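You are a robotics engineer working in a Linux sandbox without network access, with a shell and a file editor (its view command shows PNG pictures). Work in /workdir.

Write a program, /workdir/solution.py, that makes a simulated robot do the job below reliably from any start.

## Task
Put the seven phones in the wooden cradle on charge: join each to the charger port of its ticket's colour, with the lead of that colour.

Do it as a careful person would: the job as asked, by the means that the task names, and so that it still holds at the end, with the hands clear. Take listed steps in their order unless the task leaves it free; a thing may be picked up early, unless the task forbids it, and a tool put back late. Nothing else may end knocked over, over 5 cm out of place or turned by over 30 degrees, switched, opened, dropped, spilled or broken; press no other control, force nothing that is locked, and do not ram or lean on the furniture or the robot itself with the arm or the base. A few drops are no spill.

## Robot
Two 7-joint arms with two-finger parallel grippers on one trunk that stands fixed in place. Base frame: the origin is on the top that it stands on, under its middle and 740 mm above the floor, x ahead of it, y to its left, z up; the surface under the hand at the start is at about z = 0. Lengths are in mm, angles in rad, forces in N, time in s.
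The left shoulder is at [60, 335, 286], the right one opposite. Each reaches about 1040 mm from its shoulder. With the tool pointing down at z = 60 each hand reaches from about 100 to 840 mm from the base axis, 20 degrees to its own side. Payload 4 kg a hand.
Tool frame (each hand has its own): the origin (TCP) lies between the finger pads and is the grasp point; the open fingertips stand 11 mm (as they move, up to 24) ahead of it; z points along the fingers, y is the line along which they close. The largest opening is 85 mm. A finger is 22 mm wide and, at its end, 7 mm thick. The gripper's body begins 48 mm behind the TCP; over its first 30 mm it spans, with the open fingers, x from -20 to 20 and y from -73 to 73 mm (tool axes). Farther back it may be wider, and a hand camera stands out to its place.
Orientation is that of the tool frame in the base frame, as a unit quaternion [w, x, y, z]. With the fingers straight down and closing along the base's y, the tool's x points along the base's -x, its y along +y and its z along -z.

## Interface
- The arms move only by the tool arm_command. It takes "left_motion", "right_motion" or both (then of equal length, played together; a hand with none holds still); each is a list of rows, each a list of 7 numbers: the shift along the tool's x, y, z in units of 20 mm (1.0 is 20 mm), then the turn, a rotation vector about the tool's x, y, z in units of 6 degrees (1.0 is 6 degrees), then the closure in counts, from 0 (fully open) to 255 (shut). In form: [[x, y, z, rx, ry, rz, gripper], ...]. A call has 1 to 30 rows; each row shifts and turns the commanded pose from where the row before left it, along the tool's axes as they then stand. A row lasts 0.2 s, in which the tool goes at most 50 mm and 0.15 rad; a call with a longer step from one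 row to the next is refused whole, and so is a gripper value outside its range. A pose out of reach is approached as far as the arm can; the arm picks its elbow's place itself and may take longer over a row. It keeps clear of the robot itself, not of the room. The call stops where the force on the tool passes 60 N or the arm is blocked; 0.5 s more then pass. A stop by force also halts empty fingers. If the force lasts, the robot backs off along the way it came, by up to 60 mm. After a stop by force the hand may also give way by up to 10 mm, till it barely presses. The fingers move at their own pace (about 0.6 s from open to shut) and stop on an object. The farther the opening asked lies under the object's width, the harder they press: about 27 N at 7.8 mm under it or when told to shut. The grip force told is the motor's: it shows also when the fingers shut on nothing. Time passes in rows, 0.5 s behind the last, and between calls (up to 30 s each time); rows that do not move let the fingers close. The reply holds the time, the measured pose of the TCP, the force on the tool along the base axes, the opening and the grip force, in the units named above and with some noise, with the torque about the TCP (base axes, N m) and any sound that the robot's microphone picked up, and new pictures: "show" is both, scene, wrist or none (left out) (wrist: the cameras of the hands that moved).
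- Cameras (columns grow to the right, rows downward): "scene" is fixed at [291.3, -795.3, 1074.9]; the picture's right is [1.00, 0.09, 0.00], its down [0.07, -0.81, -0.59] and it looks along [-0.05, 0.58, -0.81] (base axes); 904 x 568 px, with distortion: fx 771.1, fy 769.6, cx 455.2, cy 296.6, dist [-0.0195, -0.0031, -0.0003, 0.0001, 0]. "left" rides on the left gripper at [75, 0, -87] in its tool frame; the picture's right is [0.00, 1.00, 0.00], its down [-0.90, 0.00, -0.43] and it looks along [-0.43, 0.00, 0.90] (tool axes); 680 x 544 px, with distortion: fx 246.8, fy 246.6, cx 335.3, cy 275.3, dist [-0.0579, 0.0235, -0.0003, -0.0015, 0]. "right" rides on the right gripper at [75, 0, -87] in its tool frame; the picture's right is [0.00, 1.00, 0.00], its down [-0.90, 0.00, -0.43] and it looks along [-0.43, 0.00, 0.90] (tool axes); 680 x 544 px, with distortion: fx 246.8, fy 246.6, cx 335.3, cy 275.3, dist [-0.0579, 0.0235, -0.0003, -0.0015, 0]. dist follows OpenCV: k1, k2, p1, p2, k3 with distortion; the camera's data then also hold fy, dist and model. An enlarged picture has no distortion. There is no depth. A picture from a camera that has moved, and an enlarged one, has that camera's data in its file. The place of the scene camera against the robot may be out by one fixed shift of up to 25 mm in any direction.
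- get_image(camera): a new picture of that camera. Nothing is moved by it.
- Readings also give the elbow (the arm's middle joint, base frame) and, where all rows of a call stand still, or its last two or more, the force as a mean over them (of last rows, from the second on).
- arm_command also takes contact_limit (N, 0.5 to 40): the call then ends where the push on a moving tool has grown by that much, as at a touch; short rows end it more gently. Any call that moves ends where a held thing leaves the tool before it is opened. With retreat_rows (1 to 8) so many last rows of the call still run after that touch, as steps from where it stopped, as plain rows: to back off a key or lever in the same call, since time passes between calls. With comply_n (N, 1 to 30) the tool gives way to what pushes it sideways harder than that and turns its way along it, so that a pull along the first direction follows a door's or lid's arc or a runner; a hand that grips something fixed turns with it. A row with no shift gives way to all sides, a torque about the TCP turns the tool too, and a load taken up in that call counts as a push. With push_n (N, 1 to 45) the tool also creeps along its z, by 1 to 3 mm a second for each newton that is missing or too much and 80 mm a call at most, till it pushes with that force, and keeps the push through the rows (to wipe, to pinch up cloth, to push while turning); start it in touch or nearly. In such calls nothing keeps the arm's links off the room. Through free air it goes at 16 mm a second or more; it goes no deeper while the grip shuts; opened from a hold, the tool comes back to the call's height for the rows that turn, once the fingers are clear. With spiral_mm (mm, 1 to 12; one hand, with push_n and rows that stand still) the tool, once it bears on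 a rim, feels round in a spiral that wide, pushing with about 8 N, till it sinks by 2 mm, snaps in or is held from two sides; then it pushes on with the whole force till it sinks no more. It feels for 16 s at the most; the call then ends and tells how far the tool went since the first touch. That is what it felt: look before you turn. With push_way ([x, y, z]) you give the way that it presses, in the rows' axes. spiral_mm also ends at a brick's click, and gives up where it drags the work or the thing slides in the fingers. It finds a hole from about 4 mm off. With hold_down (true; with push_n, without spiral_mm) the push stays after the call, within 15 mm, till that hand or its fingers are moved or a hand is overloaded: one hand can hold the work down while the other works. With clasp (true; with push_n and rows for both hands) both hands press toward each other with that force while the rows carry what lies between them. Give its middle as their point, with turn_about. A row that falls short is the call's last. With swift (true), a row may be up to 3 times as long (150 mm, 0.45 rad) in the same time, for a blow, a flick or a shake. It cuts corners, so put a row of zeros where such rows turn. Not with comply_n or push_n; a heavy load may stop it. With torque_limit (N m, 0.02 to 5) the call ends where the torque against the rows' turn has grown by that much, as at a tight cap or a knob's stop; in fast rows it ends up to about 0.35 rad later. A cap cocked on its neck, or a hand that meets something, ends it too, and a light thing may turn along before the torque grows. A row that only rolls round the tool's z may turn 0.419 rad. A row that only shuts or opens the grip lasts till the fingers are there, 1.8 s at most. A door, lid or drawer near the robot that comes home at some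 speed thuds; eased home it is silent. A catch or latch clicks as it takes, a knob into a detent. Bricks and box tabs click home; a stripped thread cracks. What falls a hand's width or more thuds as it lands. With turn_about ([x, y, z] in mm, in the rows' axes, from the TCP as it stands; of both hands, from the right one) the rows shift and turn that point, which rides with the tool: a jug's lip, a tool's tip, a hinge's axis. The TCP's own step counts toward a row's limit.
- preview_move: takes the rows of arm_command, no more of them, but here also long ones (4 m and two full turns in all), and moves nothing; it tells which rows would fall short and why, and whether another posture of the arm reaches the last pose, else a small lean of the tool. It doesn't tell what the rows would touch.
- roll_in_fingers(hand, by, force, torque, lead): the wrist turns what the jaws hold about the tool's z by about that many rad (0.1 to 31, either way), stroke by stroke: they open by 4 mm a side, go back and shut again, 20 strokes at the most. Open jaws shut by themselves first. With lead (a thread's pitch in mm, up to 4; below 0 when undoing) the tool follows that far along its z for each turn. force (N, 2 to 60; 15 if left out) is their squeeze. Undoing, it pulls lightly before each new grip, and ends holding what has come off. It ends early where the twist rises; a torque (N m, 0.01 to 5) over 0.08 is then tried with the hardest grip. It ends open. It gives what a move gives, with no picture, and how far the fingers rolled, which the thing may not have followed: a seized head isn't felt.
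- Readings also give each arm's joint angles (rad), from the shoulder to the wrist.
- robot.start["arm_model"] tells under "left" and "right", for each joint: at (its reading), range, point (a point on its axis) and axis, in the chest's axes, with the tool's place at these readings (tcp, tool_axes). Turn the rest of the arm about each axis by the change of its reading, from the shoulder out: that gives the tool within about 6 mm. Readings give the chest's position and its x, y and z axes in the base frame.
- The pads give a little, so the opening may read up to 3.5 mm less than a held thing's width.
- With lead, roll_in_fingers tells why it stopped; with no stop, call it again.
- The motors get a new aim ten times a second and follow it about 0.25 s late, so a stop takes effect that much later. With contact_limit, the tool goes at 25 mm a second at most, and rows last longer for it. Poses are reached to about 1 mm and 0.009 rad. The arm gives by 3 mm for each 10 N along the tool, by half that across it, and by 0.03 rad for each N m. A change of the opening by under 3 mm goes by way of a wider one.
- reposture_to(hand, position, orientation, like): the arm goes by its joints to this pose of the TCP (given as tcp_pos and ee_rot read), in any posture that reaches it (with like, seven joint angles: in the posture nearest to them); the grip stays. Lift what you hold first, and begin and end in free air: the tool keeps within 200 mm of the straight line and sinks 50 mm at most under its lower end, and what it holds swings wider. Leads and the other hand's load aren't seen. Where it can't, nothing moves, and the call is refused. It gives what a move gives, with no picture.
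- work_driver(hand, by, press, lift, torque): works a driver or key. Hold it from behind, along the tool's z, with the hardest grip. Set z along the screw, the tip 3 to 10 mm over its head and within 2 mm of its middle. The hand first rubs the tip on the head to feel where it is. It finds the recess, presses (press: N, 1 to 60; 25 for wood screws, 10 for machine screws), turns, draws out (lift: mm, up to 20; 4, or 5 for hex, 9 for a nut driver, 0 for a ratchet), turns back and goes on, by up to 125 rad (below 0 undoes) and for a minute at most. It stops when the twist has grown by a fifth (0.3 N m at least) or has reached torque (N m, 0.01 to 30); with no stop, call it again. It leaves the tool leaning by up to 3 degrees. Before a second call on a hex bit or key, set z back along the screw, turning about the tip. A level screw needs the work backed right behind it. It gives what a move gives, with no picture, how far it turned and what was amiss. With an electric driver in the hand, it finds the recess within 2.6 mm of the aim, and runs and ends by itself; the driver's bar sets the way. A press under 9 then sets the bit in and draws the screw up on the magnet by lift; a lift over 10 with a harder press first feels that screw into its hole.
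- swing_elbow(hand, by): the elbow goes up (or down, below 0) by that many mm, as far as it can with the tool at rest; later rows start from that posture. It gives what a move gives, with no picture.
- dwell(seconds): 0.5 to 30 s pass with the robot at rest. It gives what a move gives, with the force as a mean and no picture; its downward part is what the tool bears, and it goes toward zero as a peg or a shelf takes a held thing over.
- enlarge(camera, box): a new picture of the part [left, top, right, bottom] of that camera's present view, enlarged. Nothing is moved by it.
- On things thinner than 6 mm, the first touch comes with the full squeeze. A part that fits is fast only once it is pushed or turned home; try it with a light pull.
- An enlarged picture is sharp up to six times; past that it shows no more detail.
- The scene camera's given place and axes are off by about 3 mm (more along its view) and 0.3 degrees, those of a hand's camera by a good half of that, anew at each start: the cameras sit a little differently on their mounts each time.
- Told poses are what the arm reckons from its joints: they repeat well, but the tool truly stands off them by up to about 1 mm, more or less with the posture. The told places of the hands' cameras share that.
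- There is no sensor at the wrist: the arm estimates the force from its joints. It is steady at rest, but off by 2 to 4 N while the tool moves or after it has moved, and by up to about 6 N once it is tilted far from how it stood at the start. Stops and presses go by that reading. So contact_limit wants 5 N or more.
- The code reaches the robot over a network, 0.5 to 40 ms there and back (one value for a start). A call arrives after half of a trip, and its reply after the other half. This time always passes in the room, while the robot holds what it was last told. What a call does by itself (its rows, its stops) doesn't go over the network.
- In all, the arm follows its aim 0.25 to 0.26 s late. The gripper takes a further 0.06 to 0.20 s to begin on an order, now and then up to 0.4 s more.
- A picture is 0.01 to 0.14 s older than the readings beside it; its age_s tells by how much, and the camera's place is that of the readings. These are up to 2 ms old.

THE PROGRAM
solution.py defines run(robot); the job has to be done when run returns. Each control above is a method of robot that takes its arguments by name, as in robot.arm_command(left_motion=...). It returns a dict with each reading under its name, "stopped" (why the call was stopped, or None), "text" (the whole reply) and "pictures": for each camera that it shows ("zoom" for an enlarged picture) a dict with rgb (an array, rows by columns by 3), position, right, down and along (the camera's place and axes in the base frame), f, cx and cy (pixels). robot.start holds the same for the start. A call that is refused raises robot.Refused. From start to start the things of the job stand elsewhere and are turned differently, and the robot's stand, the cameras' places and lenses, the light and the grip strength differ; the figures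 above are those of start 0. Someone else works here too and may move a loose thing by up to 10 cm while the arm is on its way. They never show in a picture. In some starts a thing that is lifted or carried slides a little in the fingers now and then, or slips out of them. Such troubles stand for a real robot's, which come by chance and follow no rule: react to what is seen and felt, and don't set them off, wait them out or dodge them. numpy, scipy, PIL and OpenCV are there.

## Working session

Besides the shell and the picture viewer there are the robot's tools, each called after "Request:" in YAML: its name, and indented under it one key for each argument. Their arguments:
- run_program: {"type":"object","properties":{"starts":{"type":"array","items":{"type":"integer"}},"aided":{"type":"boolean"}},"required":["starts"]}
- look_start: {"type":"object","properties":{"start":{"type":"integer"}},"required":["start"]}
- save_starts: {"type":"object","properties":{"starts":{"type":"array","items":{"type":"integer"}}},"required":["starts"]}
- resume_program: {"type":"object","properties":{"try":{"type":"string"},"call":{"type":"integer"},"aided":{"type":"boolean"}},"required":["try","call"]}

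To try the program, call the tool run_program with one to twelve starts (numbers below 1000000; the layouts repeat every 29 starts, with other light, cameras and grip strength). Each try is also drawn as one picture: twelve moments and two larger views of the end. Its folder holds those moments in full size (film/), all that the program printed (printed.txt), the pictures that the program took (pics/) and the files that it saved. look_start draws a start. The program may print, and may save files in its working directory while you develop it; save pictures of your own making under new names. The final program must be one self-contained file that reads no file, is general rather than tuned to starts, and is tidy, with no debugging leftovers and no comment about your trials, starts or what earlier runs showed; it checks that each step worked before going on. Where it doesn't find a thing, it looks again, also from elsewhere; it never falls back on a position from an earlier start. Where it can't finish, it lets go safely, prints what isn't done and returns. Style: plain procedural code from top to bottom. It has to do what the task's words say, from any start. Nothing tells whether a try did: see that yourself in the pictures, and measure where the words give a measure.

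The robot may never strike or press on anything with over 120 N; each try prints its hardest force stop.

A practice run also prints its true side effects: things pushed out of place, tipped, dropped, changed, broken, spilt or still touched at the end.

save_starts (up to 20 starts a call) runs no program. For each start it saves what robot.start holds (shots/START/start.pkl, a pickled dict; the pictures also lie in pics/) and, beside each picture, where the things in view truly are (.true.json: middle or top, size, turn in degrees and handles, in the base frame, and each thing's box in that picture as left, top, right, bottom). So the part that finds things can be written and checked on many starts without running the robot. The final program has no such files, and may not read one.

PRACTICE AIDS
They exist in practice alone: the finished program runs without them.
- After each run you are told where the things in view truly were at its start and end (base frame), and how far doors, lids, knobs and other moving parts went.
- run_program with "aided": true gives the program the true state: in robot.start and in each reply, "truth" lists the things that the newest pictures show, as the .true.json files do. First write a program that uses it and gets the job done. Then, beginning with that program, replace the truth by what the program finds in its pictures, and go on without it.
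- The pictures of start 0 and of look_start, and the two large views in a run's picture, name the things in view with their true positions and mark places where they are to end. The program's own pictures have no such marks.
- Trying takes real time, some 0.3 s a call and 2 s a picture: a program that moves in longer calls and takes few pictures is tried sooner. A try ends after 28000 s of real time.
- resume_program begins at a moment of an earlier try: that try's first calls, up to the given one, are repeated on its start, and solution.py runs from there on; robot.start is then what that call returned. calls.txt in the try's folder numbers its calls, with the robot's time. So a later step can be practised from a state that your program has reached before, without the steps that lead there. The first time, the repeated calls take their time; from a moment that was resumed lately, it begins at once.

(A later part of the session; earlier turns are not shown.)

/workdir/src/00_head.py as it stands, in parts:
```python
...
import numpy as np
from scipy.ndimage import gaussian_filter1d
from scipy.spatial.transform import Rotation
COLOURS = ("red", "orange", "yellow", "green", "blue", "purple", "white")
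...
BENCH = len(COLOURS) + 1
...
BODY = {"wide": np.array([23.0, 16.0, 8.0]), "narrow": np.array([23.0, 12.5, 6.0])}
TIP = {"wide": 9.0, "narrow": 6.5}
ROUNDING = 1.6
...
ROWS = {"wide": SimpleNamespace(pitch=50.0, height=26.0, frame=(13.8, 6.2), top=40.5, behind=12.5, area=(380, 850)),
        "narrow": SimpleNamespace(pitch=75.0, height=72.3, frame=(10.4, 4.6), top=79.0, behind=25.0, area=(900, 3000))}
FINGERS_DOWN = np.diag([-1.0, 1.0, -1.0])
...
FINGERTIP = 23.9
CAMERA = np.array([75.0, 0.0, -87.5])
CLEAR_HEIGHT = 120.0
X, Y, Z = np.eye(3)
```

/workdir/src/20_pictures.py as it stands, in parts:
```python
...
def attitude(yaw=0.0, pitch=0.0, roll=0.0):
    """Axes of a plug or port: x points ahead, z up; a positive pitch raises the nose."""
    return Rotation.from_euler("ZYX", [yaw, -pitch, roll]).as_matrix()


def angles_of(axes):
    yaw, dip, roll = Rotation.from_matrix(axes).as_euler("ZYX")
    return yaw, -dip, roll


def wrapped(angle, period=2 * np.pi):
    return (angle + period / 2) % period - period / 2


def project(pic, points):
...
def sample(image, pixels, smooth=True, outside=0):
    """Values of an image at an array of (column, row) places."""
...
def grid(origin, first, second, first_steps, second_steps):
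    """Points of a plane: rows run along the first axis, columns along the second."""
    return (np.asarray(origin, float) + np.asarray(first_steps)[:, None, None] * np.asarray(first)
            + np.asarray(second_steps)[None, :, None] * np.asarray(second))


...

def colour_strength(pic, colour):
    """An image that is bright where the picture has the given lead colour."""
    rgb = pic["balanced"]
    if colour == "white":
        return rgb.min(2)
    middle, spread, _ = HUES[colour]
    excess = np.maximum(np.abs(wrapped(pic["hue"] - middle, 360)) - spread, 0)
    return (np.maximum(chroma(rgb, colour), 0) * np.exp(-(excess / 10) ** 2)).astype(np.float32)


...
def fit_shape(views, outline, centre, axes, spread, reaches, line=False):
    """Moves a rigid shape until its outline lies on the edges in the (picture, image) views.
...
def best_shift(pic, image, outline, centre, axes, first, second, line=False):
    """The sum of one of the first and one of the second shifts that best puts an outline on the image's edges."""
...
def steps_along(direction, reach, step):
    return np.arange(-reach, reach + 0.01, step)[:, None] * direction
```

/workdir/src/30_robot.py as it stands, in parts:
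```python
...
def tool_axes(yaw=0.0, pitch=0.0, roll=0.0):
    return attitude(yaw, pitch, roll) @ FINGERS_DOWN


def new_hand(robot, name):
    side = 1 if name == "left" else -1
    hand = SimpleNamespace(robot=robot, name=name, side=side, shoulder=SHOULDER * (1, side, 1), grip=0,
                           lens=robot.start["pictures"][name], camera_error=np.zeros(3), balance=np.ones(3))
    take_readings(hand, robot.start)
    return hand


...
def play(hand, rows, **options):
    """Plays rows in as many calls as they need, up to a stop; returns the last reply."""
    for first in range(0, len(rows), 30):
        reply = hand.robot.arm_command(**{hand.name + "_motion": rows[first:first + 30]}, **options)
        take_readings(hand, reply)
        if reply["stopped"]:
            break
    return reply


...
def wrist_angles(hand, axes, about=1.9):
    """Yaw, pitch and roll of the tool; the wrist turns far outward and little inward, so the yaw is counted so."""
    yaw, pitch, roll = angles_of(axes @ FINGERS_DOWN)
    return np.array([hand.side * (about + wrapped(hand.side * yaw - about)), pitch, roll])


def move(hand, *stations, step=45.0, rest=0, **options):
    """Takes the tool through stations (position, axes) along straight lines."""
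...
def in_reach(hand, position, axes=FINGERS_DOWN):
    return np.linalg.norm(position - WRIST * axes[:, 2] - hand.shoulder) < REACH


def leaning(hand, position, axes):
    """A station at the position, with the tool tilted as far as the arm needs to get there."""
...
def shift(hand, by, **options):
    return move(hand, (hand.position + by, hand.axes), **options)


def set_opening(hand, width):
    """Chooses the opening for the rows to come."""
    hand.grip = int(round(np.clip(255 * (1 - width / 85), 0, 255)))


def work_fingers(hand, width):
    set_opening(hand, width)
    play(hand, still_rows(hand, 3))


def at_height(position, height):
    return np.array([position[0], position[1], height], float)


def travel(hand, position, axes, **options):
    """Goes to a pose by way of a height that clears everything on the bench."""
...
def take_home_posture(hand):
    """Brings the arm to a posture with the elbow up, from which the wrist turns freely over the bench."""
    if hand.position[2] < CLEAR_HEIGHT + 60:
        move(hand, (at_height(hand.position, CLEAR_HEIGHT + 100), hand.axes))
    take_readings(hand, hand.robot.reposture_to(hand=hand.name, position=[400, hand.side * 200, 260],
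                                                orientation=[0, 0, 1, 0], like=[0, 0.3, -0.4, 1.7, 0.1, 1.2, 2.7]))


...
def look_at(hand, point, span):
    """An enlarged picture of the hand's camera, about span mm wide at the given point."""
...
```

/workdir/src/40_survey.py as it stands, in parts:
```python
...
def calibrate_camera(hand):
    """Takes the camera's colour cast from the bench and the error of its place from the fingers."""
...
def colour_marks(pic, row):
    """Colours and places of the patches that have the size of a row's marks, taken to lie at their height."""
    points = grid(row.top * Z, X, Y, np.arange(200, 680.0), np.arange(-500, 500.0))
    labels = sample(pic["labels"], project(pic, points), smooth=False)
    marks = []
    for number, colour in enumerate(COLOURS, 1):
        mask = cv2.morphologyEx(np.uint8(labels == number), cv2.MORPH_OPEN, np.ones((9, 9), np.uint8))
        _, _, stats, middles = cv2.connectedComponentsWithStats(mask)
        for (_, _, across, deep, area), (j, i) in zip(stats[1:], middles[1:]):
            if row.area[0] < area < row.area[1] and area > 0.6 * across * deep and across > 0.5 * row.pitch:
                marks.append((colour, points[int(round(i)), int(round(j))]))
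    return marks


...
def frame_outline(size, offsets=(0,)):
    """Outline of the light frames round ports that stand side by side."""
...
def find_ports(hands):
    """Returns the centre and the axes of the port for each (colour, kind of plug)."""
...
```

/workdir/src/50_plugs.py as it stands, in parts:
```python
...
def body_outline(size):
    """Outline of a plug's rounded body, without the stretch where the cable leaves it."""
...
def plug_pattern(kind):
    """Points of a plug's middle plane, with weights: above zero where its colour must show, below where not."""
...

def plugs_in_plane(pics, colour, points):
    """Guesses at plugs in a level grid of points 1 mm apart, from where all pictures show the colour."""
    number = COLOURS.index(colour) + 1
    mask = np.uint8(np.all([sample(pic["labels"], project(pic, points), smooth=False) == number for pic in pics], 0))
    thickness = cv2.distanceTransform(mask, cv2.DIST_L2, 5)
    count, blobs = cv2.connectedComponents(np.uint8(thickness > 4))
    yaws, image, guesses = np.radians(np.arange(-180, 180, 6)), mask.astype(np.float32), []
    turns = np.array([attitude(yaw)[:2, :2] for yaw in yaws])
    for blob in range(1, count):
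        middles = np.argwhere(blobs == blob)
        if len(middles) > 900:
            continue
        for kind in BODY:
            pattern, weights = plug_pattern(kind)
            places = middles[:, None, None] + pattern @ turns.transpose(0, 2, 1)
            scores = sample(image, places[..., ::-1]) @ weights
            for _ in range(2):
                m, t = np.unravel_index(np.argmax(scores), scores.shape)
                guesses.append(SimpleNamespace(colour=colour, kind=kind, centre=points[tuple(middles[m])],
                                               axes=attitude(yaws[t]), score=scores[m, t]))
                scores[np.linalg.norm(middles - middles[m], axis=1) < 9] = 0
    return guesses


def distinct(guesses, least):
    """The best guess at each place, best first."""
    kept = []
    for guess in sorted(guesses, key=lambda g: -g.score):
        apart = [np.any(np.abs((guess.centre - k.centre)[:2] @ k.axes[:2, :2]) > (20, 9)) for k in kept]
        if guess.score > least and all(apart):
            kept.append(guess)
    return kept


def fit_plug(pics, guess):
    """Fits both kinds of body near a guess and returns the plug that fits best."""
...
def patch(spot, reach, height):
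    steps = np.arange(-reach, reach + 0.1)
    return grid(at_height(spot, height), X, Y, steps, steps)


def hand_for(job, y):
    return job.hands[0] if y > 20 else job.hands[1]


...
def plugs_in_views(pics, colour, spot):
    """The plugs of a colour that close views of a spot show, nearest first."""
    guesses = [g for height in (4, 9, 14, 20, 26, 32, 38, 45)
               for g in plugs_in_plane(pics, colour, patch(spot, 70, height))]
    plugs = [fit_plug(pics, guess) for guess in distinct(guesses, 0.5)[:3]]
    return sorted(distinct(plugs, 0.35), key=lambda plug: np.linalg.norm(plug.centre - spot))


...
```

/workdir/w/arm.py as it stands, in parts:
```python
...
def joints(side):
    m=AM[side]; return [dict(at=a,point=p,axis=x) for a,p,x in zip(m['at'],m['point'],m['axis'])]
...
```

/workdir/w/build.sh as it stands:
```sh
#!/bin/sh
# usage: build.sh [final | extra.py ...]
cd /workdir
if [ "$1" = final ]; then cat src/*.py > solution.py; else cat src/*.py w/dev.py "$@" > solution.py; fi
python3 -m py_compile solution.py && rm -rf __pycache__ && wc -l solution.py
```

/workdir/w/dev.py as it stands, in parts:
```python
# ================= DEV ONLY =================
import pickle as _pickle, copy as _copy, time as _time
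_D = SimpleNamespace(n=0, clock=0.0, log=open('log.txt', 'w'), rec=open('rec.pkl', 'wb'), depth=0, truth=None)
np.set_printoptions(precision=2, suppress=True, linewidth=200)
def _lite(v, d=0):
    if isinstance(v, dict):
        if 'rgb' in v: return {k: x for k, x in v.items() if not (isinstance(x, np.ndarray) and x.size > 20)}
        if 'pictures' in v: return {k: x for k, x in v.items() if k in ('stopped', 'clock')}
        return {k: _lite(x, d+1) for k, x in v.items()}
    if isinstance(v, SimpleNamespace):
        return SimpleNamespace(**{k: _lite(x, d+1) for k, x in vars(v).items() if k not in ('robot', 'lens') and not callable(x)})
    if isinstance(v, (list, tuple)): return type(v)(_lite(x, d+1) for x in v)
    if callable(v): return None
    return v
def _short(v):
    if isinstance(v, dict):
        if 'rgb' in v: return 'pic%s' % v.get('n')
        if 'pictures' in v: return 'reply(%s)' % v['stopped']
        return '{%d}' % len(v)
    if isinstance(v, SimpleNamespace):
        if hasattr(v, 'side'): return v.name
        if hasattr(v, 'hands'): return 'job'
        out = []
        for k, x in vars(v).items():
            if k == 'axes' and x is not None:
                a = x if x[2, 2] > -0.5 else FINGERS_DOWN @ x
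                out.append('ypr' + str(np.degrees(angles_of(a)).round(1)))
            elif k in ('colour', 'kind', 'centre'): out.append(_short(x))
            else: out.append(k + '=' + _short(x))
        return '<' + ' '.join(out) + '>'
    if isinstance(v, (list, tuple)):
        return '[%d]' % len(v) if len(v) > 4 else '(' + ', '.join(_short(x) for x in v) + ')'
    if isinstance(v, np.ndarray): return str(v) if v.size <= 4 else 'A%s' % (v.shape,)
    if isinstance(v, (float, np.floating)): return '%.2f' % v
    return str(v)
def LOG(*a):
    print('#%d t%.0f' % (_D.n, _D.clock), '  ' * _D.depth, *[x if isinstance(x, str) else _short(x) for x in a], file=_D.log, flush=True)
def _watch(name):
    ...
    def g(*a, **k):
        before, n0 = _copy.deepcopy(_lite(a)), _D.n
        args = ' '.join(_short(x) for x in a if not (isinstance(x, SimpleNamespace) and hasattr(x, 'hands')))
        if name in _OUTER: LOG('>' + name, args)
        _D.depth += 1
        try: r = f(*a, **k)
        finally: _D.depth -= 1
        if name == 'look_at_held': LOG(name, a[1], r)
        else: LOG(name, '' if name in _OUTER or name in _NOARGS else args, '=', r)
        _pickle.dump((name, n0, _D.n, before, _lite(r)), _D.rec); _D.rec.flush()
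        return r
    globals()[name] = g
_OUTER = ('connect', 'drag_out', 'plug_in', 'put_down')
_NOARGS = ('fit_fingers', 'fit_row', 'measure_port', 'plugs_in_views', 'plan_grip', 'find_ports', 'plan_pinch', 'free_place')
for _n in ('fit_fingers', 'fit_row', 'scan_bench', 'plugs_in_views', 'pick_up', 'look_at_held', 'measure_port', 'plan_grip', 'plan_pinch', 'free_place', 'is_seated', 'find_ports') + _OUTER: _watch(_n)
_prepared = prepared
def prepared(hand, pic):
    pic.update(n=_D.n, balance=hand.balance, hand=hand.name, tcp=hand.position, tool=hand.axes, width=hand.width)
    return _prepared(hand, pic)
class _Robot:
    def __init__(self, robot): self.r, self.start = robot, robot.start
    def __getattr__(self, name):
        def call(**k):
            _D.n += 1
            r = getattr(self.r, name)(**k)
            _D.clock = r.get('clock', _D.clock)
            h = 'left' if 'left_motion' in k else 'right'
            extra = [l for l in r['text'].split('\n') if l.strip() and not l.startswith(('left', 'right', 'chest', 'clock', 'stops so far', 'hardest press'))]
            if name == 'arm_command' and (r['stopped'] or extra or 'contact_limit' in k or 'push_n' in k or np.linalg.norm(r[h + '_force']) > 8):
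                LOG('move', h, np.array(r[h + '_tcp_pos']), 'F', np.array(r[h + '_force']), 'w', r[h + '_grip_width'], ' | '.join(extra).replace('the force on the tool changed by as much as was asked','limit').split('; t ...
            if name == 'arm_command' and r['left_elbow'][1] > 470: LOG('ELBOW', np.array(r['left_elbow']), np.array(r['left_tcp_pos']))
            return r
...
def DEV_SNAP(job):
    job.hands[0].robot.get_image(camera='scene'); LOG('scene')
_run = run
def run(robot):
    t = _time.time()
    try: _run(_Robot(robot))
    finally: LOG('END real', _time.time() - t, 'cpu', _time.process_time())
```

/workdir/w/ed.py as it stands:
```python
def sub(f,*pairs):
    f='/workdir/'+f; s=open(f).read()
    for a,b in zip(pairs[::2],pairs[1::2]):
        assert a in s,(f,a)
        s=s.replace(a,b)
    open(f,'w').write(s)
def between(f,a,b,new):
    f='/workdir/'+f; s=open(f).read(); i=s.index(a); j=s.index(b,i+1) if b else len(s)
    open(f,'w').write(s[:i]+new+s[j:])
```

View /workdir/w/m.png

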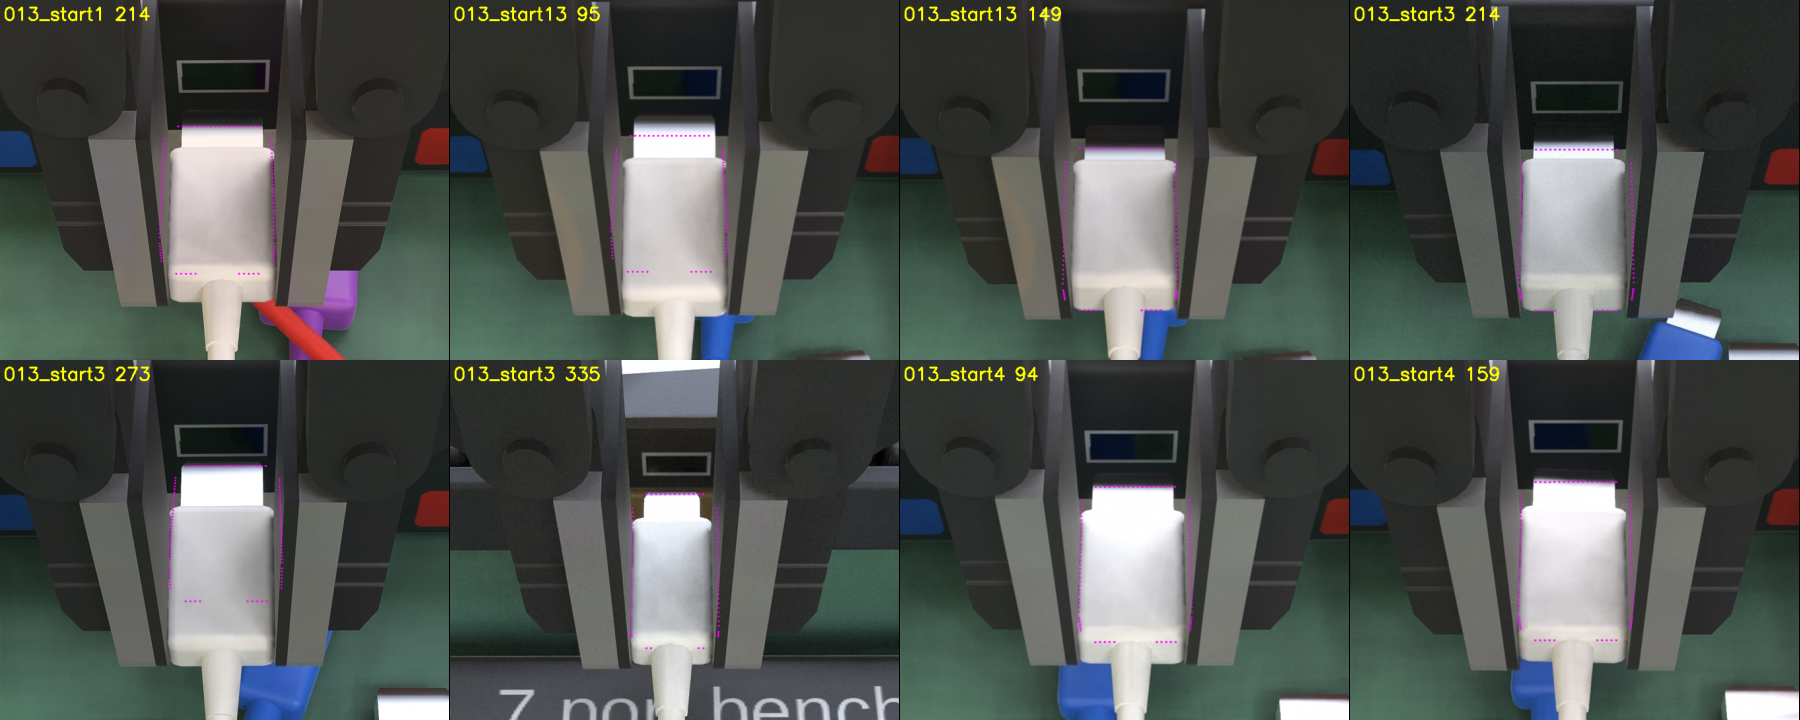

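```bash
cd /workdir; cp -r src src_old; python3 - <<'E'
import sys; sys.path.insert(0,'w')
from ed import *
sub('src/00_head.py','''CLEAR_HEIGHT = 120.0
X, Y, Z = np.eye(3)
''','''CLEAR_HEIGHT, HANG_HEIGHT = 120.0, 420.0
X, Y, Z = np.eye(3)

# In the charger's frame (ahead of its face, left of its middle): the room between the walls, and the
# charger and the cradle as boxes (near side, half width, top).
ROOM = np.array([300.0, 555.0])
FURNITURE = ((0.0, 200.0, 41.0), (60.0, 285.0, 95.0))


class Setback(Exception):
    """A step did not work out."""
''')
sub('src/30_robot.py','''    """Plays rows in as many calls as they need, up to a stop; returns the last reply."""
''','''    """Plays rows in as many calls as they need; only a move that feels for a touch may be stopped."""
''','''        if reply["stopped"]:
            break
    return reply
''','''        if reply["stopped"] and not options:
            raise Setback(reply["stopped"])
        if reply["stopped"]:
            break
    return reply
''')
between('src/50_plugs.py','def plugs_in_plane(','def distinct(','''def plugs_in_mask(mask, points, colour):
    """Guesses at plugs in a level grid of points 1 mm apart, of which the mask tells those that have the colour."""
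    thickness = cv2.distanceTransform(np.uint8(mask), cv2.DIST_L2, 5)
    count, blobs = cv2.connectedComponents(np.uint8(thickness > 4))
    yaws, image, guesses = np.radians(np.arange(-180, 180, 6)), mask.astype(np.float32), []
    turns = np.array([attitude(yaw)[:2, :2] for yaw in yaws])
    for blob in range(1, count):
        middles = np.argwhere(blobs == blob)
        if len(middles) > 900:
            continue
        for kind in BODY:
            pattern, weights = plug_pattern(kind)
            places = middles[:, None, None] + pattern @ turns.transpose(0, 2, 1)
            scores = sample(image, places[..., ::-1]) @ weights
            for _ in range(2):
                m, t = np.unravel_index(np.argmax(scores), scores.shape)
                guesses.append(SimpleNamespace(colour=colour, kind=kind, centre=points[tuple(middles[m])],
                                               axes=attitude(yaws[t]), score=scores[m, t]))
                scores[np.linalg.norm(middles - middles[m], axis=1) < 9] = 0
    return guesses


''')
between('src/50_plugs.py','def hand_for(',None,'''def plugs_in_views(job, pics, colour, spot):
    """The loose plugs of a colour that close views of a spot show."""
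    guesses = []
    for height in (4, 9, 14, 20, 26, 32, 38, 45):
        points = patch(spot, 70, height)
        mask = np.all([labels_at(pic, points) == number_of(colour) for pic in pics], 0)
        guesses += plugs_in_mask(mask & ~in_furniture(job, points), points, colour)
    plugs = distinct([fit_plug(pics, guess) for guess in distinct(guesses, 0.5)[:3]], 0.38)
    return [plug for plug in plugs if (colour, plug.kind) not in job.seated]


def clutter_in_views(pics, spot):
    """Balls that fill the cables and plugs round a spot: their centres, radii and colour numbers."""
    heights = np.arange(0.5, 90, 1.5)
    steps = np.arange(-66, 66.1, 1.5)
    points = grid(at_height(spot, 0), X, Y, steps, steps)[:, :, None] + heights[:, None] * Z
    radii, numbers = [], []
    for pic in pics:
        inside = sum(cv2.distanceTransform(np.uint8(pic["labels"] == n), cv2.DIST_L2, 5) for n in range(1, BENCH))
        pixels = project(pic, points)
        radii.append(sample(inside, pixels) * ((points - pic["position"]) @ pic["along"]) / pic["f"])
        numbers.append(sample(pic["labels"], pixels, smooth=False))
    radius = np.min(radii, 0) * np.all(np.equal(numbers, numbers[0]), 0)
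    chosen = (radius > 0.8) & (radius >= maximum_filter1d(radius, 11))
    return SimpleNamespace(points=points[chosen], radii=radius[chosen], numbers=numbers[0][chosen])
''')
sub('src/00_head.py','import gaussian_filter1d','import gaussian_filter1d, maximum_filter1d')
sub('src/20_pictures.py','''def colour_strength(''','''def number_of(colour):
    return COLOURS.index(colour) + 1


def labels_at(pic, points):
    return sample(pic["labels"], project(pic, points), smooth=False)


def colour_strength(''')
sub('src/40_survey.py','labels = sample(pic["labels"], project(pic, points), smooth=False)','labels = labels_at(pic, points)')
E
cat > src/45_bench.py <<'E'


# ---------------------------------------------------------------- the bench round the charger

def on_bench(job, ahead, left, height=0.0):
    return at_height(job.charger.centre + job.charger.axes @ (ahead, left, 0), height)


def from_charger(job, points):
    """How far points lie ahead of the charger's face and left of its middle, and their height."""
    return (points - at_height(job.charger.centre, 0)) @ job.charger.axes


def in_furniture(job, points, margin=2.0):
    ahead, left, height = np.moveaxis(from_charger(job, points), -1, 0)
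    return np.any([(ahead > near - margin) & (np.abs(left) < half + margin) & (height < top + margin)
                   for near, half, top in FURNITURE], 0)


def hand_for(job, *places):
    """The hand that has the shorter reach to the farthest of the places."""
    return min(job.hands, key=lambda hand: max(np.linalg.norm(place - hand.shoulder) for place in places))


def rest_hand(hand):
    place = np.array([260.0, hand.side * 330.0, 260.0])
    if np.linalg.norm(hand.position - place) > 30:
        travel(hand, place, tool_axes(yaw=hand.side * 0.6))


def use_hand(job, hand):
    """Gets the other hand out of this one's way, and this one's elbow up."""
    for other in job.hands:
        if other is not hand:
            rest_hand(other)
    if hand.joints[2] < -0.75:
        take_home_posture(hand)


def tool_yaw(job, hand, spot, heading):
    """A yaw at which the fingers close across a heading, without the elbow swinging out to the wall."""
    room = (ROOM[1] - 35 - hand.side * from_charger(job, spot)[1]) / 300
    least = max(0.35 - np.arcsin(np.clip(room, -1, 1)), -1.0)
    return hand.side * max(least - 0.3 + (hand.side * heading - least + 0.3) % np.pi, least)


def close_views(job, hand, spot, heading):
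    """Three enlarged pictures of a spot; the last is taken with the fingers right above it."""
    axes = attitude(tool_yaw(job, hand, spot, heading))
    pics = []
    set_opening(hand, 85)
    for ahead, sides in ((65, (50, -50)), (0, (0,))):
        corners = [spot + axes @ (ahead + a, side + b, 0) for a in (-45, 45) for b in (-80, 80) for side in sides]
        excess = np.maximum(from_charger(job, np.array(corners))[:, :2].max(0) - ROOM, 0)
        for side in sides:
            place = spot + axes @ (ahead, hand.side * side, 0) - job.charger.axes[:, :2] @ excess
            travel(hand, *leaning(hand, at_height(place, CLEAR_HEIGHT + max(spot[2] - 20, 0)), axes @ FINGERS_DOWN), rest=1)
            pics.append(look_at(hand, spot, 150))
    return pics


def thin_parts(mask):
    """The parts of a mask with 1 mm cells that can be pieces of a lead."""
    count, parts, stats, _ = cv2.connectedComponentsWithStats(np.uint8(mask))
    keep = stats[:, cv2.CC_STAT_AREA] > 160
    keep[parts[cv2.distanceTransform(np.uint8(mask), cv2.DIST_L2, 5) > 16]] = False
    return keep[parts] & mask


def map_bench(job):
    """Looks down on the bench; returns level points 1 mm apart, which of them are bare and which show each lead."""
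    hand = job.hands[0]
    use_hand(job, hand)
    set_opening(hand, 85)
    points = grid(on_bench(job, 0, 0, 3), X, Y, np.arange(-370, ROOM[0] + 30), np.arange(-365, ROOM[1] + 30))
    labels, distances = [], []
    for ahead, left, yaw in ((40, 400, np.pi / 2), (-150, 150, 0), (-150, -150, 0)):
        spot = on_bench(job, ahead, left)
        travel(hand, *leaning(hand, spot + attitude(yaw) @ (45, 0, 330), tool_axes(yaw)), rest=1)
        labels.append(labels_at(look_at(hand, spot, 580), points))
        distances.append(np.abs((points - spot) @ attitude(yaw) / (232, 290, 1e3)).max(2))
    labels = np.choose(np.argmin(distances, 0), labels) * ~in_furniture(job, points)
    return SimpleNamespace(points=points, bare=labels == BENCH,
                           leads={colour: thin_parts(labels == number_of(colour)) for colour in COLOURS})


def grown(mask, by):
    return cv2.distanceTransform(np.uint8(~mask), cv2.DIST_L2, 5) <= by


def lies_over(bench, upper, lower):
    """Whether one lead hides a stretch of another."""
    bridge = grown(bench.leads[upper], 3) & grown(bench.leads[lower], 14)
    pieces, joined = (cv2.connectedComponents(np.uint8(mask))[0]
                      for mask in (bench.leads[lower], bench.leads[lower] | bridge))
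    return joined < pieces


def topmost(bench, colour, loose):
    """The loose lead that has to be lifted first to free the one of this colour."""
    passed = [colour]
    while uppers := [upper for upper in loose if upper not in passed and lies_over(bench, upper, passed[-1])]:
        passed.append(uppers[0])
    return passed[-1]


def free_strip(job, bench, colour):
    """How far ahead there is room for a lead to lie crosswise, left of the cradle; None if there is none."""
    ahead, left, _ = np.moveaxis(from_charger(job, bench.points), -1, 0)
    taken = ~(bench.bare | grown(bench.leads[colour], 6)) & (left > 305) & (left < 520)
    taken = cv2.morphologyEx(np.uint8(taken), cv2.MORPH_OPEN, np.ones((2, 2), np.uint8)).sum(1) > 4
    middles = ahead[:, len(left[0]) // 2]
    room = np.array([np.abs(middles[taken] - middle).min(initial=99) for middle in middles])
    room *= (middles < ROOM[0] - 60) & (bench.points[:, 0, 0] > 220)
    return middles[room >= min(room.max(), 50)].max() if room.max() > 32 else None
E
cat > src/60_grasp.py <<'E'


# ---------------------------------------------------------------- picking leads up and laying them down

def finger_room(job, position, axes, opening, points, radii):
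    """The gap that the gripper, coming down to a pose, leaves to the given balls; far below 0 if it meets furniture."""
    shell = [(a * along, b * (opening / 2 + beside), height - FINGERTIP) for a in (-1, 1) for b in (-1, 0, 1)
             for along, beside, height in ((11, 7, 0), (11, 14, 10), (19, 22, 38), (22, 45, 66))]
    if in_furniture(job, position + np.array(shell) @ axes.T, 1.0).any():
        return -50.0
    along, beside, height = ((points - position) @ axes).T
    outside = np.stack([np.abs(along) - 11, np.abs(beside) - opening / 2 - 7, -FINGERTIP - height])
    gaps = np.linalg.norm(np.maximum(outside, 0), axis=0) + np.minimum(outside.max(0), 0) - radii
    return gaps.min(initial=2.5)


def grips_on(job, hand, plug, clutter):
    """Ways to grip a plug, each with a score. After a grip that is ready, the plug can go straight into its port."""
    length, width, height = BODY[plug.kind]
    heading, pitch, roll = angles_of(plug.axes)
    flat = plug.centre[2] < height / 2 + 2.2 and abs(pitch) < 0.12 and abs(roll) < 0.5
    centre = at_height(plug.centre, height / 2) if flat else plug.centre
    yaw = tool_yaw(job, hand, centre, heading)
    axes, turn = attitude(yaw), wrapped(heading - yaw, np.pi)
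    forward = np.cos(heading - yaw) > 0
    across = (width * abs(np.cos(roll)) + height * abs(np.sin(roll))) * np.cos(turn) + length * abs(np.sin(turn))
    local = np.abs((clutter.points - centre) @ plug.axes)
    own = (clutter.numbers == number_of(plug.colour)) & (local[:, 1] < width / 2 + 1) & (local[:, 0] < 40)
    grips = []
    for back, rise, gap, aside in itertools.product((3, 6, 1, 10, -6, -11), (0, 3.6), (3.5, 1.8), (0, -1.5, 1.5)):
        if abs(aside) > gap - 1.5 or rise > height - 4:
            continue
        floor = rise + (0 if flat else max(centre[2] - height / 2 - 1.5, 0))
        position = at_height(centre - back * plug.axes[:, 0] + aside * axes[:, 1], floor + FINGERTIP + 0.8)
        ready = flat and forward and rise == 0 and 0 < back < 8
        room = finger_room(job, position, axes, across + 2 * gap, clutter.points[~own], clutter.radii[~own])
        held = SimpleNamespace(colour=plug.colour, kind=plug.kind, ready=ready, width=height if abs(roll) > 0.9 else width,
                               centre=(centre - position) @ axes @ FINGERS_DOWN * (1, 0, 1),
                               axes=FINGERS_DOWN @ attitude(0 if forward else np.pi))
        score = room + 2 * ready + (plug.kind == "wide") - 0.1 * abs(back - 3) - 0.3 * rise + 0.2 * gap - 0.1 * abs(aside)
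        grips.append(SimpleNamespace(position=position, axes=axes @ FINGERS_DOWN, opening=across + 2 * gap,
                                     held=held, room=room, score=score))
    return grips


def plan_grip(job, hand, plugs, clutter):
    """The best grip on one of the plugs, unlike those that have failed before."""
    grips = [grip for plug in plugs for grip in grips_on(job, hand, plug, clutter)
             if in_reach(hand, grip.position) and grip.room > -20]
    for grip in grips:
        grip.score -= sum(1.5 * np.exp(-np.linalg.norm(grip.position - place) / 6) for place in job.missed)
    return max(grips, key=lambda grip: grip.score, default=None)


def pick_up(job, hand, grip):
    """Takes a grip and checks by the opening that the fingers hold what they were meant to."""
    set_opening(hand, grip.opening)
    travel(hand, grip.position + 48 * Z, grip.axes)
    if move(hand, (grip.position, grip.axes), step=5, contact_limit=8)["stopped"]:
        shift(hand, 1.5 * Z)
    short = hand.position[2] - grip.position[2]
    if short < 6:
        work_fingers(hand, 0)
    if short >= 6 or abs(hand.width - grip.held.width) > 1.5:
        job.missed.append(grip.position)
        work_fingers(hand, grip.opening)
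        raise Setback(f"the grip on the {grip.held.colour} lead missed")
    hand.held = grip.held
    hand.held.ready &= short < 1.2
    shift(hand, 12 * Z, step=6)


def check_hold(hand):
    if abs(hand.width - hand.held.width) > 2:
        raise Setback(f"the {hand.held.colour} lead has slipped out")


def lower_lead(hand, spot, heading):
    """Lifts the held lead till it hangs free, and lowers it over a spot till its other plug lies on the bench."""
    axes, ahead = attitude(heading) @ hand.held.axes.T, attitude(heading)[:, 0]
    move(hand, leaning(hand, at_height(hand.position, HANG_HEIGHT), hand.axes), step=38)
    move(hand, leaning(hand, at_height(spot + 30 * ahead, HANG_HEIGHT), axes), step=38, rest=4)
    move(hand, leaning(hand, at_height(spot + 30 * ahead, 300), axes), leaning(hand, at_height(spot + 15 * ahead, 230), axes),
         leaning(hand, at_height(spot, CLEAR_HEIGHT), axes), step=24)
    check_hold(hand)


def release(hand):
    work_fingers(hand, hand.width + 6)
    hand.held = None


def put_down(hand):
    """Sets what the hand holds down right below it, and lifts the hand off."""
    upright = tool_axes(wrist_angles(hand, hand.axes)[0])
    move(hand, (at_height(hand.position, min(hand.position[2], 72)), upright), step=24)
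    move(hand, (at_height(hand.position, FINGERTIP + 2), upright), step=5, contact_limit=8)
    release(hand)
    move(hand, (at_height(hand.position, CLEAR_HEIGHT), upright), step=30)
E
cat > src/70_insert.py <<'E'


# ---------------------------------------------------------------- plugging in

def look_at_held(hand):
    """Takes a picture of the held plug and what lies ahead of it, and measures anew how the plug sits."""
    held = hand.held
    pic = look_at(hand, hand.position + hand.axes @ (held.centre - 9 * X), 66)
    centre, axes = hand.position + hand.axes @ held.centre, hand.axes @ held.axes
    image = colour_strength(pic, held.colour)
    level = np.median(sample(image, project(pic, centre + plug_pattern(held.kind)[0][:35] @ axes[:, :2].T)))
    image = np.clip(image / max(float(level), 0.1), 0.5, 0.85)

    def outline(*pose):
        points, normals = body_outline(BODY[held.kind] - 0.45 * Y)(*pose)
        behind_tip = points[:, 0] < BODY[held.kind][0] / 2 - ROUNDING - 0.2
        return points[behind_tip], normals[behind_tip]

    offset, _ = best_shift(pic, image, outline, centre, axes, steps_along(axes[:, 0], 8, 0.4), steps_along(axes[:, 1], 1.2, 0.4))
    centre, _, held.score = fit_shape([(pic, image)], outline, centre + offset, axes,
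                                      [4, 1, 1e-4, 1e-4, 1e-4, 1e-4], [1.2, 0.8, 0.5])
    held.centre = (centre - hand.position) @ hand.axes
    return pic


def measure_port(pic, port, kind):
    outline = frame_outline(ROWS[kind].frame)
    offset, _ = best_shift(pic, pic["grey"], outline, port.centre, port.axes,
                           steps_along(port.axes[:, 0], 5, 0.25), steps_along(port.axes[:, 1], 4, 0.25), line=True)
    return fit_shape([(pic, pic["grey"])], outline, port.centre + offset, port.axes,
                     [3, 3, 0.02, 1e-4, 1e-4, 1e-4], [0.8, 0.6, 0.5], line=True)


def pose_before_port(held, mouth, port_axes, gap):
    """Tool pose that holds the plug's tip gap mm in front of a port's mouth."""
    axes = port_axes @ held.axes.T
    centre = mouth - (gap + TIP[held.kind] + BODY[held.kind][0] / 2) * port_axes[:, 0]
    return centre - axes @ held.centre, axes


def way_past_cables(job, port):
    """The sideways offset at which the hand comes down before a port, beside any cable that hangs over it."""
    for colour, kind in job.seated:
        over, other = ((job.ports[colour, k].centre - port.centre) @ port.axes for k in ("narrow", "wide"))
        if kind == "narrow" and over[2] > 20 and abs(over[1]) < 30:
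            return (over[1] - 24 * np.sign(other[1] - over[1])) * port.axes[:, 1]
    return np.zeros(3)


def plug_in(job, hand):
    """Takes the held plug to its port and pushes it home; it is home when it snaps in."""
    held = hand.held
    port = job.ports[held.colour, held.kind]
    ahead = port.axes[:, 0]
    position, axes = pose_before_port(held, port.centre, port.axes, 8)
    beside = position - 8 * ahead + way_past_cables(job, port)
    move(hand, (at_height(hand.position, CLEAR_HEIGHT + 10), hand.axes), (at_height(beside, CLEAR_HEIGHT + 10), axes),
         (beside, axes), (position, axes), step=24, rest=2)
    for lift in (0.3, 0.3, 2, -1.5):
        check_hold(hand)
        mouth, _, share = measure_port(look_at_held(hand), port, held.kind)
        move(hand, pose_before_port(held, (mouth if share > 0.3 else port.centre) + lift * Z, port.axes, 6), step=10, rest=1)
        start = hand.position
        reply = shift(hand, (6 + TIP[held.kind] + 6.5) * ahead, step=2.5, contact_limit=16)
        if "snap" in reply["text"]:
            job.seated.add((held.colour, held.kind))
            shift(hand, -4 * ahead)
            release(hand)
            move(hand, (at_height(hand.position, CLEAR_HEIGHT), hand.axes), step=24)
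            return True
        move(hand, (start - 2 * ahead, hand.axes), step=10, rest=1)
    return False


def unplug(job, colour, kind):
    """Pulls a plug out of its port and returns the hand that holds it."""
    port = job.ports[colour, kind]
    hand = hand_for(job, port.centre)
    use_hand(job, hand)
    length, width, height = BODY[kind]
    held = SimpleNamespace(colour=colour, kind=kind, ready=False, width=width,
                           centre=np.array([-3, 0, FINGERTIP - height / 2]), axes=FINGERS_DOWN)
    position, axes = pose_before_port(held, port.centre, port.axes, -TIP[kind])
    pick_up(job, hand, SimpleNamespace(position=position, axes=axes, opening=width + 8, held=held))
    shift(hand, -25 * port.axes[:, 0], step=5)
    job.seated.discard((colour, kind))
    return hand
E
cat > src/90_run.py <<'E'


# ---------------------------------------------------------------- the job

def side_of(job, colour, kind):
    return from_charger(job, job.ports[colour, kind].centre)[1]


def landing_side(job, colour):
    """How far left of the charger's middle a lead's free plug is to lie: to the right of all that is plugged in."""
    port = side_of(job, colour, "wide")
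    return max(min([port - 75] + [side_of(job, *key) - 65 for key in job.seated]), port - 140)


def lead_in_the_way(job, bench, colour):
    """A loose lead that has to be put aside before this one is plugged in, or None."""
    loose = [other for other in COLOURS if other not in job.stuck and all((other, kind) not in job.seated for kind in BODY)]
    ahead, left, _ = np.moveaxis(from_charger(job, bench.points), -1, 0)
    ends = [side_of(job, colour, kind) for kind in BODY]
    needed = (ahead > -200) & (left > min(landing_side(job, colour), *ends) - 35) & (left < max(ends) + 35)
    blockers = [other for other in loose if other != colour and (bench.leads[other] & needed).sum() > 40]
    blockers.sort(key=lambda other: -left[bench.leads[other]].mean())
    return next((top for other in blockers + [colour] if (top := topmost(bench, other, loose)) != colour), None)


def take_lead(job, colour, guesses, hand=None, goal=None):
    """Looks closely at the places where plugs of a lead are thought to lie, and takes the best grip there."""
    best, looked = None, []
    for guess in guesses[:3]:
        if any(np.linalg.norm(guess.centre - spot) < 50 for spot in looked):
            continue
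        looked.append(guess.centre)
        taker = hand or hand_for(job, guess.centre, goal)
        use_hand(job, taker)
        pics = close_views(job, taker, guess.centre, angles_of(guess.axes)[0])
        grip = plan_grip(job, taker, plugs_in_views(job, pics, colour, guess.centre), clutter_in_views(pics, guess.centre))
        if grip and (best is None or grip.score > best[1].score):
            best = taker, grip
        if best and best[1].room > 0 and (best[1].held.kind == "wide" or (colour, "wide") in job.seated):
            break
    if best is None:
        raise Setback(f"no plug of the {colour} lead was found that can be gripped")
    use_hand(job, best[0])
    pick_up(job, *best)
    return best[0]


def guesses_on(bench, colour):
    guesses = distinct(plugs_in_mask(bench.leads[colour], bench.points, colour), 0.5)
    return sorted(guesses, key=lambda guess: -guess.score - 0.15 * (guess.kind == "wide"))


def put_aside(job, bench, colour):
    """Lays a lead crosswise on the free bench to the left of the cradle."""
    ahead = free_strip(job, bench, colour)
    if ahead is None:
        raise Setback(f"there is no room to put the {colour} lead aside")
    hand = take_lead(job, colour, guesses_on(bench, colour), hand=job.hands[0])
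    way = 1 if hand.held.axes[0, 0] < 0 else -1
    lower_lead(hand, on_bench(job, ahead - way * (22 if hand.held.kind == "wide" else -22), 405 + way * 75), way * np.pi / 2)
    put_down(hand)


def start_lead(job, bench, colour):
    """Lays a lead down beside its port and, if it is held well by its wide plug, plugs that in."""
    lane = on_bench(job, -60, landing_side(job, colour) + 35)
    hand = take_lead(job, colour, guesses_on(bench, colour), goal=lane)
    if hand.held.ready and hand.held.kind == "wide":
        lower_lead(hand, lane, 0)
        if plug_in(job, hand):
            return
    lay_out(job, hand)


def lay_out(job, hand):
    """Lays the held lead out straight on the cleared bench beside its port."""
    side = landing_side(job, hand.held.colour) + (45 if hand.held.kind == "wide" else 0)
    lower_lead(hand, on_bench(job, -70, side), 0)
    put_down(hand)


def finish_lead(job, colour, kind, guesses):
    """Plugs in the end of a lead that is still loose."""
    landing = on_bench(job, -45, landing_side(job, colour))
    hand = take_lead(job, colour, guesses, goal=job.ports[colour, kind].centre)
    if not (hand.held.ready and plug_in(job, hand)):
        travel(hand, at_height(landing, CLEAR_HEIGHT), attitude(-0.4) @ hand.held.axes.T)
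        put_down(hand)


def let_go(job):
    """After a setback: sets down what a hand still holds, and lifts the hands off."""
    for hand in job.hands:
        try:
            if hand.held and abs(hand.width - hand.held.width) < 2:
                put_down(hand)
            if hand.grip == 255:
                release(hand)
            if hand.position[2] < CLEAR_HEIGHT - 5:
                move(hand, (at_height(hand.position, CLEAR_HEIGHT), hand.axes), step=24)
        except Setback as setback:
            print("Setback:", setback)


def connect(job, colour):
    """Works at one lead, a step at a time, until both its plugs are home or the steps are used up."""
    tries, job.stuck = 0, []
    for _ in range(16):
        loose = [kind for kind in BODY if (colour, kind) not in job.seated]
        blocker = None
        try:
            if not loose:
                return
            if len(loose) == 2:
                tries, bench = 0, map_bench(job)
                blocker = lead_in_the_way(job, bench, colour)
                if blocker:
                    put_aside(job, bench, blocker)
                else:
                    landing = on_bench(job, -42, landing_side(job, colour), 3)
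                    start_lead(job, bench, colour)
                    job.expected = SimpleNamespace(centre=landing, axes=attitude(-0.3))
            elif tries < 3:
                tries += 1
                finish_lead(job, colour, loose[0], [job.expected] if tries == 1 else guesses_on(map_bench(job), colour))
            else:
                lay_out(job, unplug(job, colour, next(kind for kind in BODY if kind not in loose)))
        except Setback as setback:
            print("Setback:", setback)
            job.failures.append(blocker)
            if job.failures.count(blocker) > 1:
                job.stuck.append(blocker)
            let_go(job)


def run(robot):
    job = SimpleNamespace(hands=[new_hand(robot, name) for name in ("left", "right")], seated=set(), missed=[], failures=[])
    for hand in job.hands:
        take_home_posture(hand)
    for hand in job.hands:
        calibrate_camera(hand)
    job.ports = find_ports(job.hands)
    wide = [port for (_, kind), port in job.ports.items() if kind == "wide"]
    job.charger = SimpleNamespace(centre=np.mean([port.centre for port in wide], 0), axes=wide[0].axes)
    for colour in sorted(COLOURS, key=lambda colour: -side_of(job, colour, "wide")):
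        connect(job, colour)
    for hand in job.hands:
        rest_hand(hand)
    print("Not done:", [key for key in job.ports if key not in job.seated])
E
python3 - <<'E'
import sys; sys.path.insert(0,'/workdir/w')
from ed import *
sub('src/30_robot.py','grip=0,\n','grip=0, held=None,\n')
sub('src/90_run.py','side_of(job, *key) - 65 for key in job.seated]','side_of(job, *key) - 65 for key in job.seated if key[0] != colour]')
between('w/dev.py','_OUTER =','_prepared =','''_OUTER = ('connect', 'put_aside', 'start_lead', 'finish_lead', 'lay_out', 'unplug', 'plug_in', 'check_seats')
_NOARGS = ('fit_fingers', 'fit_row', 'measure_port', 'plugs_in_views', 'plan_grip', 'find_ports', 'map_bench', 'lead_in_the_way', 'free_strip', 'guesses_on', 'pick_up', 'plan_pinch')
for _n in _NOARGS + _OUTER + ('look_at_held', 'seat_gap'): _watch(_n)
def print(*a, **k):
    if 'file' in k: return _print(*a, **k)
    LOG('PRINT', *[str(x) for x in a])
    if a and str(a[0]).startswith('Setback'):
        _D.setbacks += 1
        if _D.setbacks > _D.limit: raise SystemError('too many setbacks')
    else: _print(*a)
''')
sub('w/dev.py',"import pickle as _pickle,","from builtins import print as _print\nimport pickle as _pickle,","depth=0,","depth=0, setbacks=0, limit=8,",
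"if name == 'look_at_held': LOG(name, a[1], r)","if name == 'look_at_held': LOG(name, a[0].held, r)\n        elif name == 'map_bench': LOG(name)\n        elif name == 'pick_up': pass",
"if k not in ('robot', 'lens') and","if k not in ('robot', 'lens', 'bare', 'leads') and not (isinstance(x, np.ndarray) and x.size > 30000) and",
"if hasattr(v, 'hands'): return 'job'","if hasattr(v, 'hands'): return 'job'\n        if hasattr(v, 'bare'): return ''",
"if name == 'arm_command' and r['left_elbow'][1] > 470:","if name == 'arm_command' and r['left_elbow'][1] > _D.wall:",
"depth=0,","depth=0, wall=470,",
"        _pickle.dump(","        if name == 'find_ports': _D.wall = r['red', 'wide'].centre[1] + 500\n        if name == 'connect': DEV_SNAP(a[0])\n        _pickle.dump(",
"    return _prepared(hand, pic)","    _pickle.dump(('pic', _D.n, _D.n, None, _lite(dict(pic, position=pic['position'] - hand.axes @ hand.camera_error))), _D.rec)\n    return _prepared(hand, pic)",
"    try: _run(_Robot(robot))\n","    try: _run(_Robot(robot))\n    except SystemError as e: _print(e)\n",
"self.r, self.start = robot, robot.start","self.r, self.start, self.Refused = robot, robot.start, robot.Refused")
E
w/build.sh
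```

```text
1173 solution.py
```

```bash
cd /workdir; python3 - <<'E'
import sys; sys.path.insert(0,'/workdir/w')
from ed import *
sub('src/60_grasp.py','''    hand.held.ready &= short < 1.2
    shift(hand, 12 * Z, step=6)
''','''    hand.held.ready &= short < 1.2
''')
sub('src/90_run.py','''    pick_up(job, *best)
''','''    pick_up(job, *best)
    shift(best[0], 12 * Z, step=6)
''','''                    landing = on_bench(job, -42, landing_side(job, colour), 3)
                    start_lead(job, bench, colour)
                    job.expected = SimpleNamespace(centre=landing, axes=attitude(-0.3))
''','''                    job.expected = SimpleNamespace(centre=on_bench(job, -42, landing_side(job, colour), 3), axes=attitude(-0.3))
                    start_lead(job, bench, colour)
''')
E
sed -i 's/limit=8/limit=4/' w/dev.py; w/build.sh
```

```text
1172 solution.py
```

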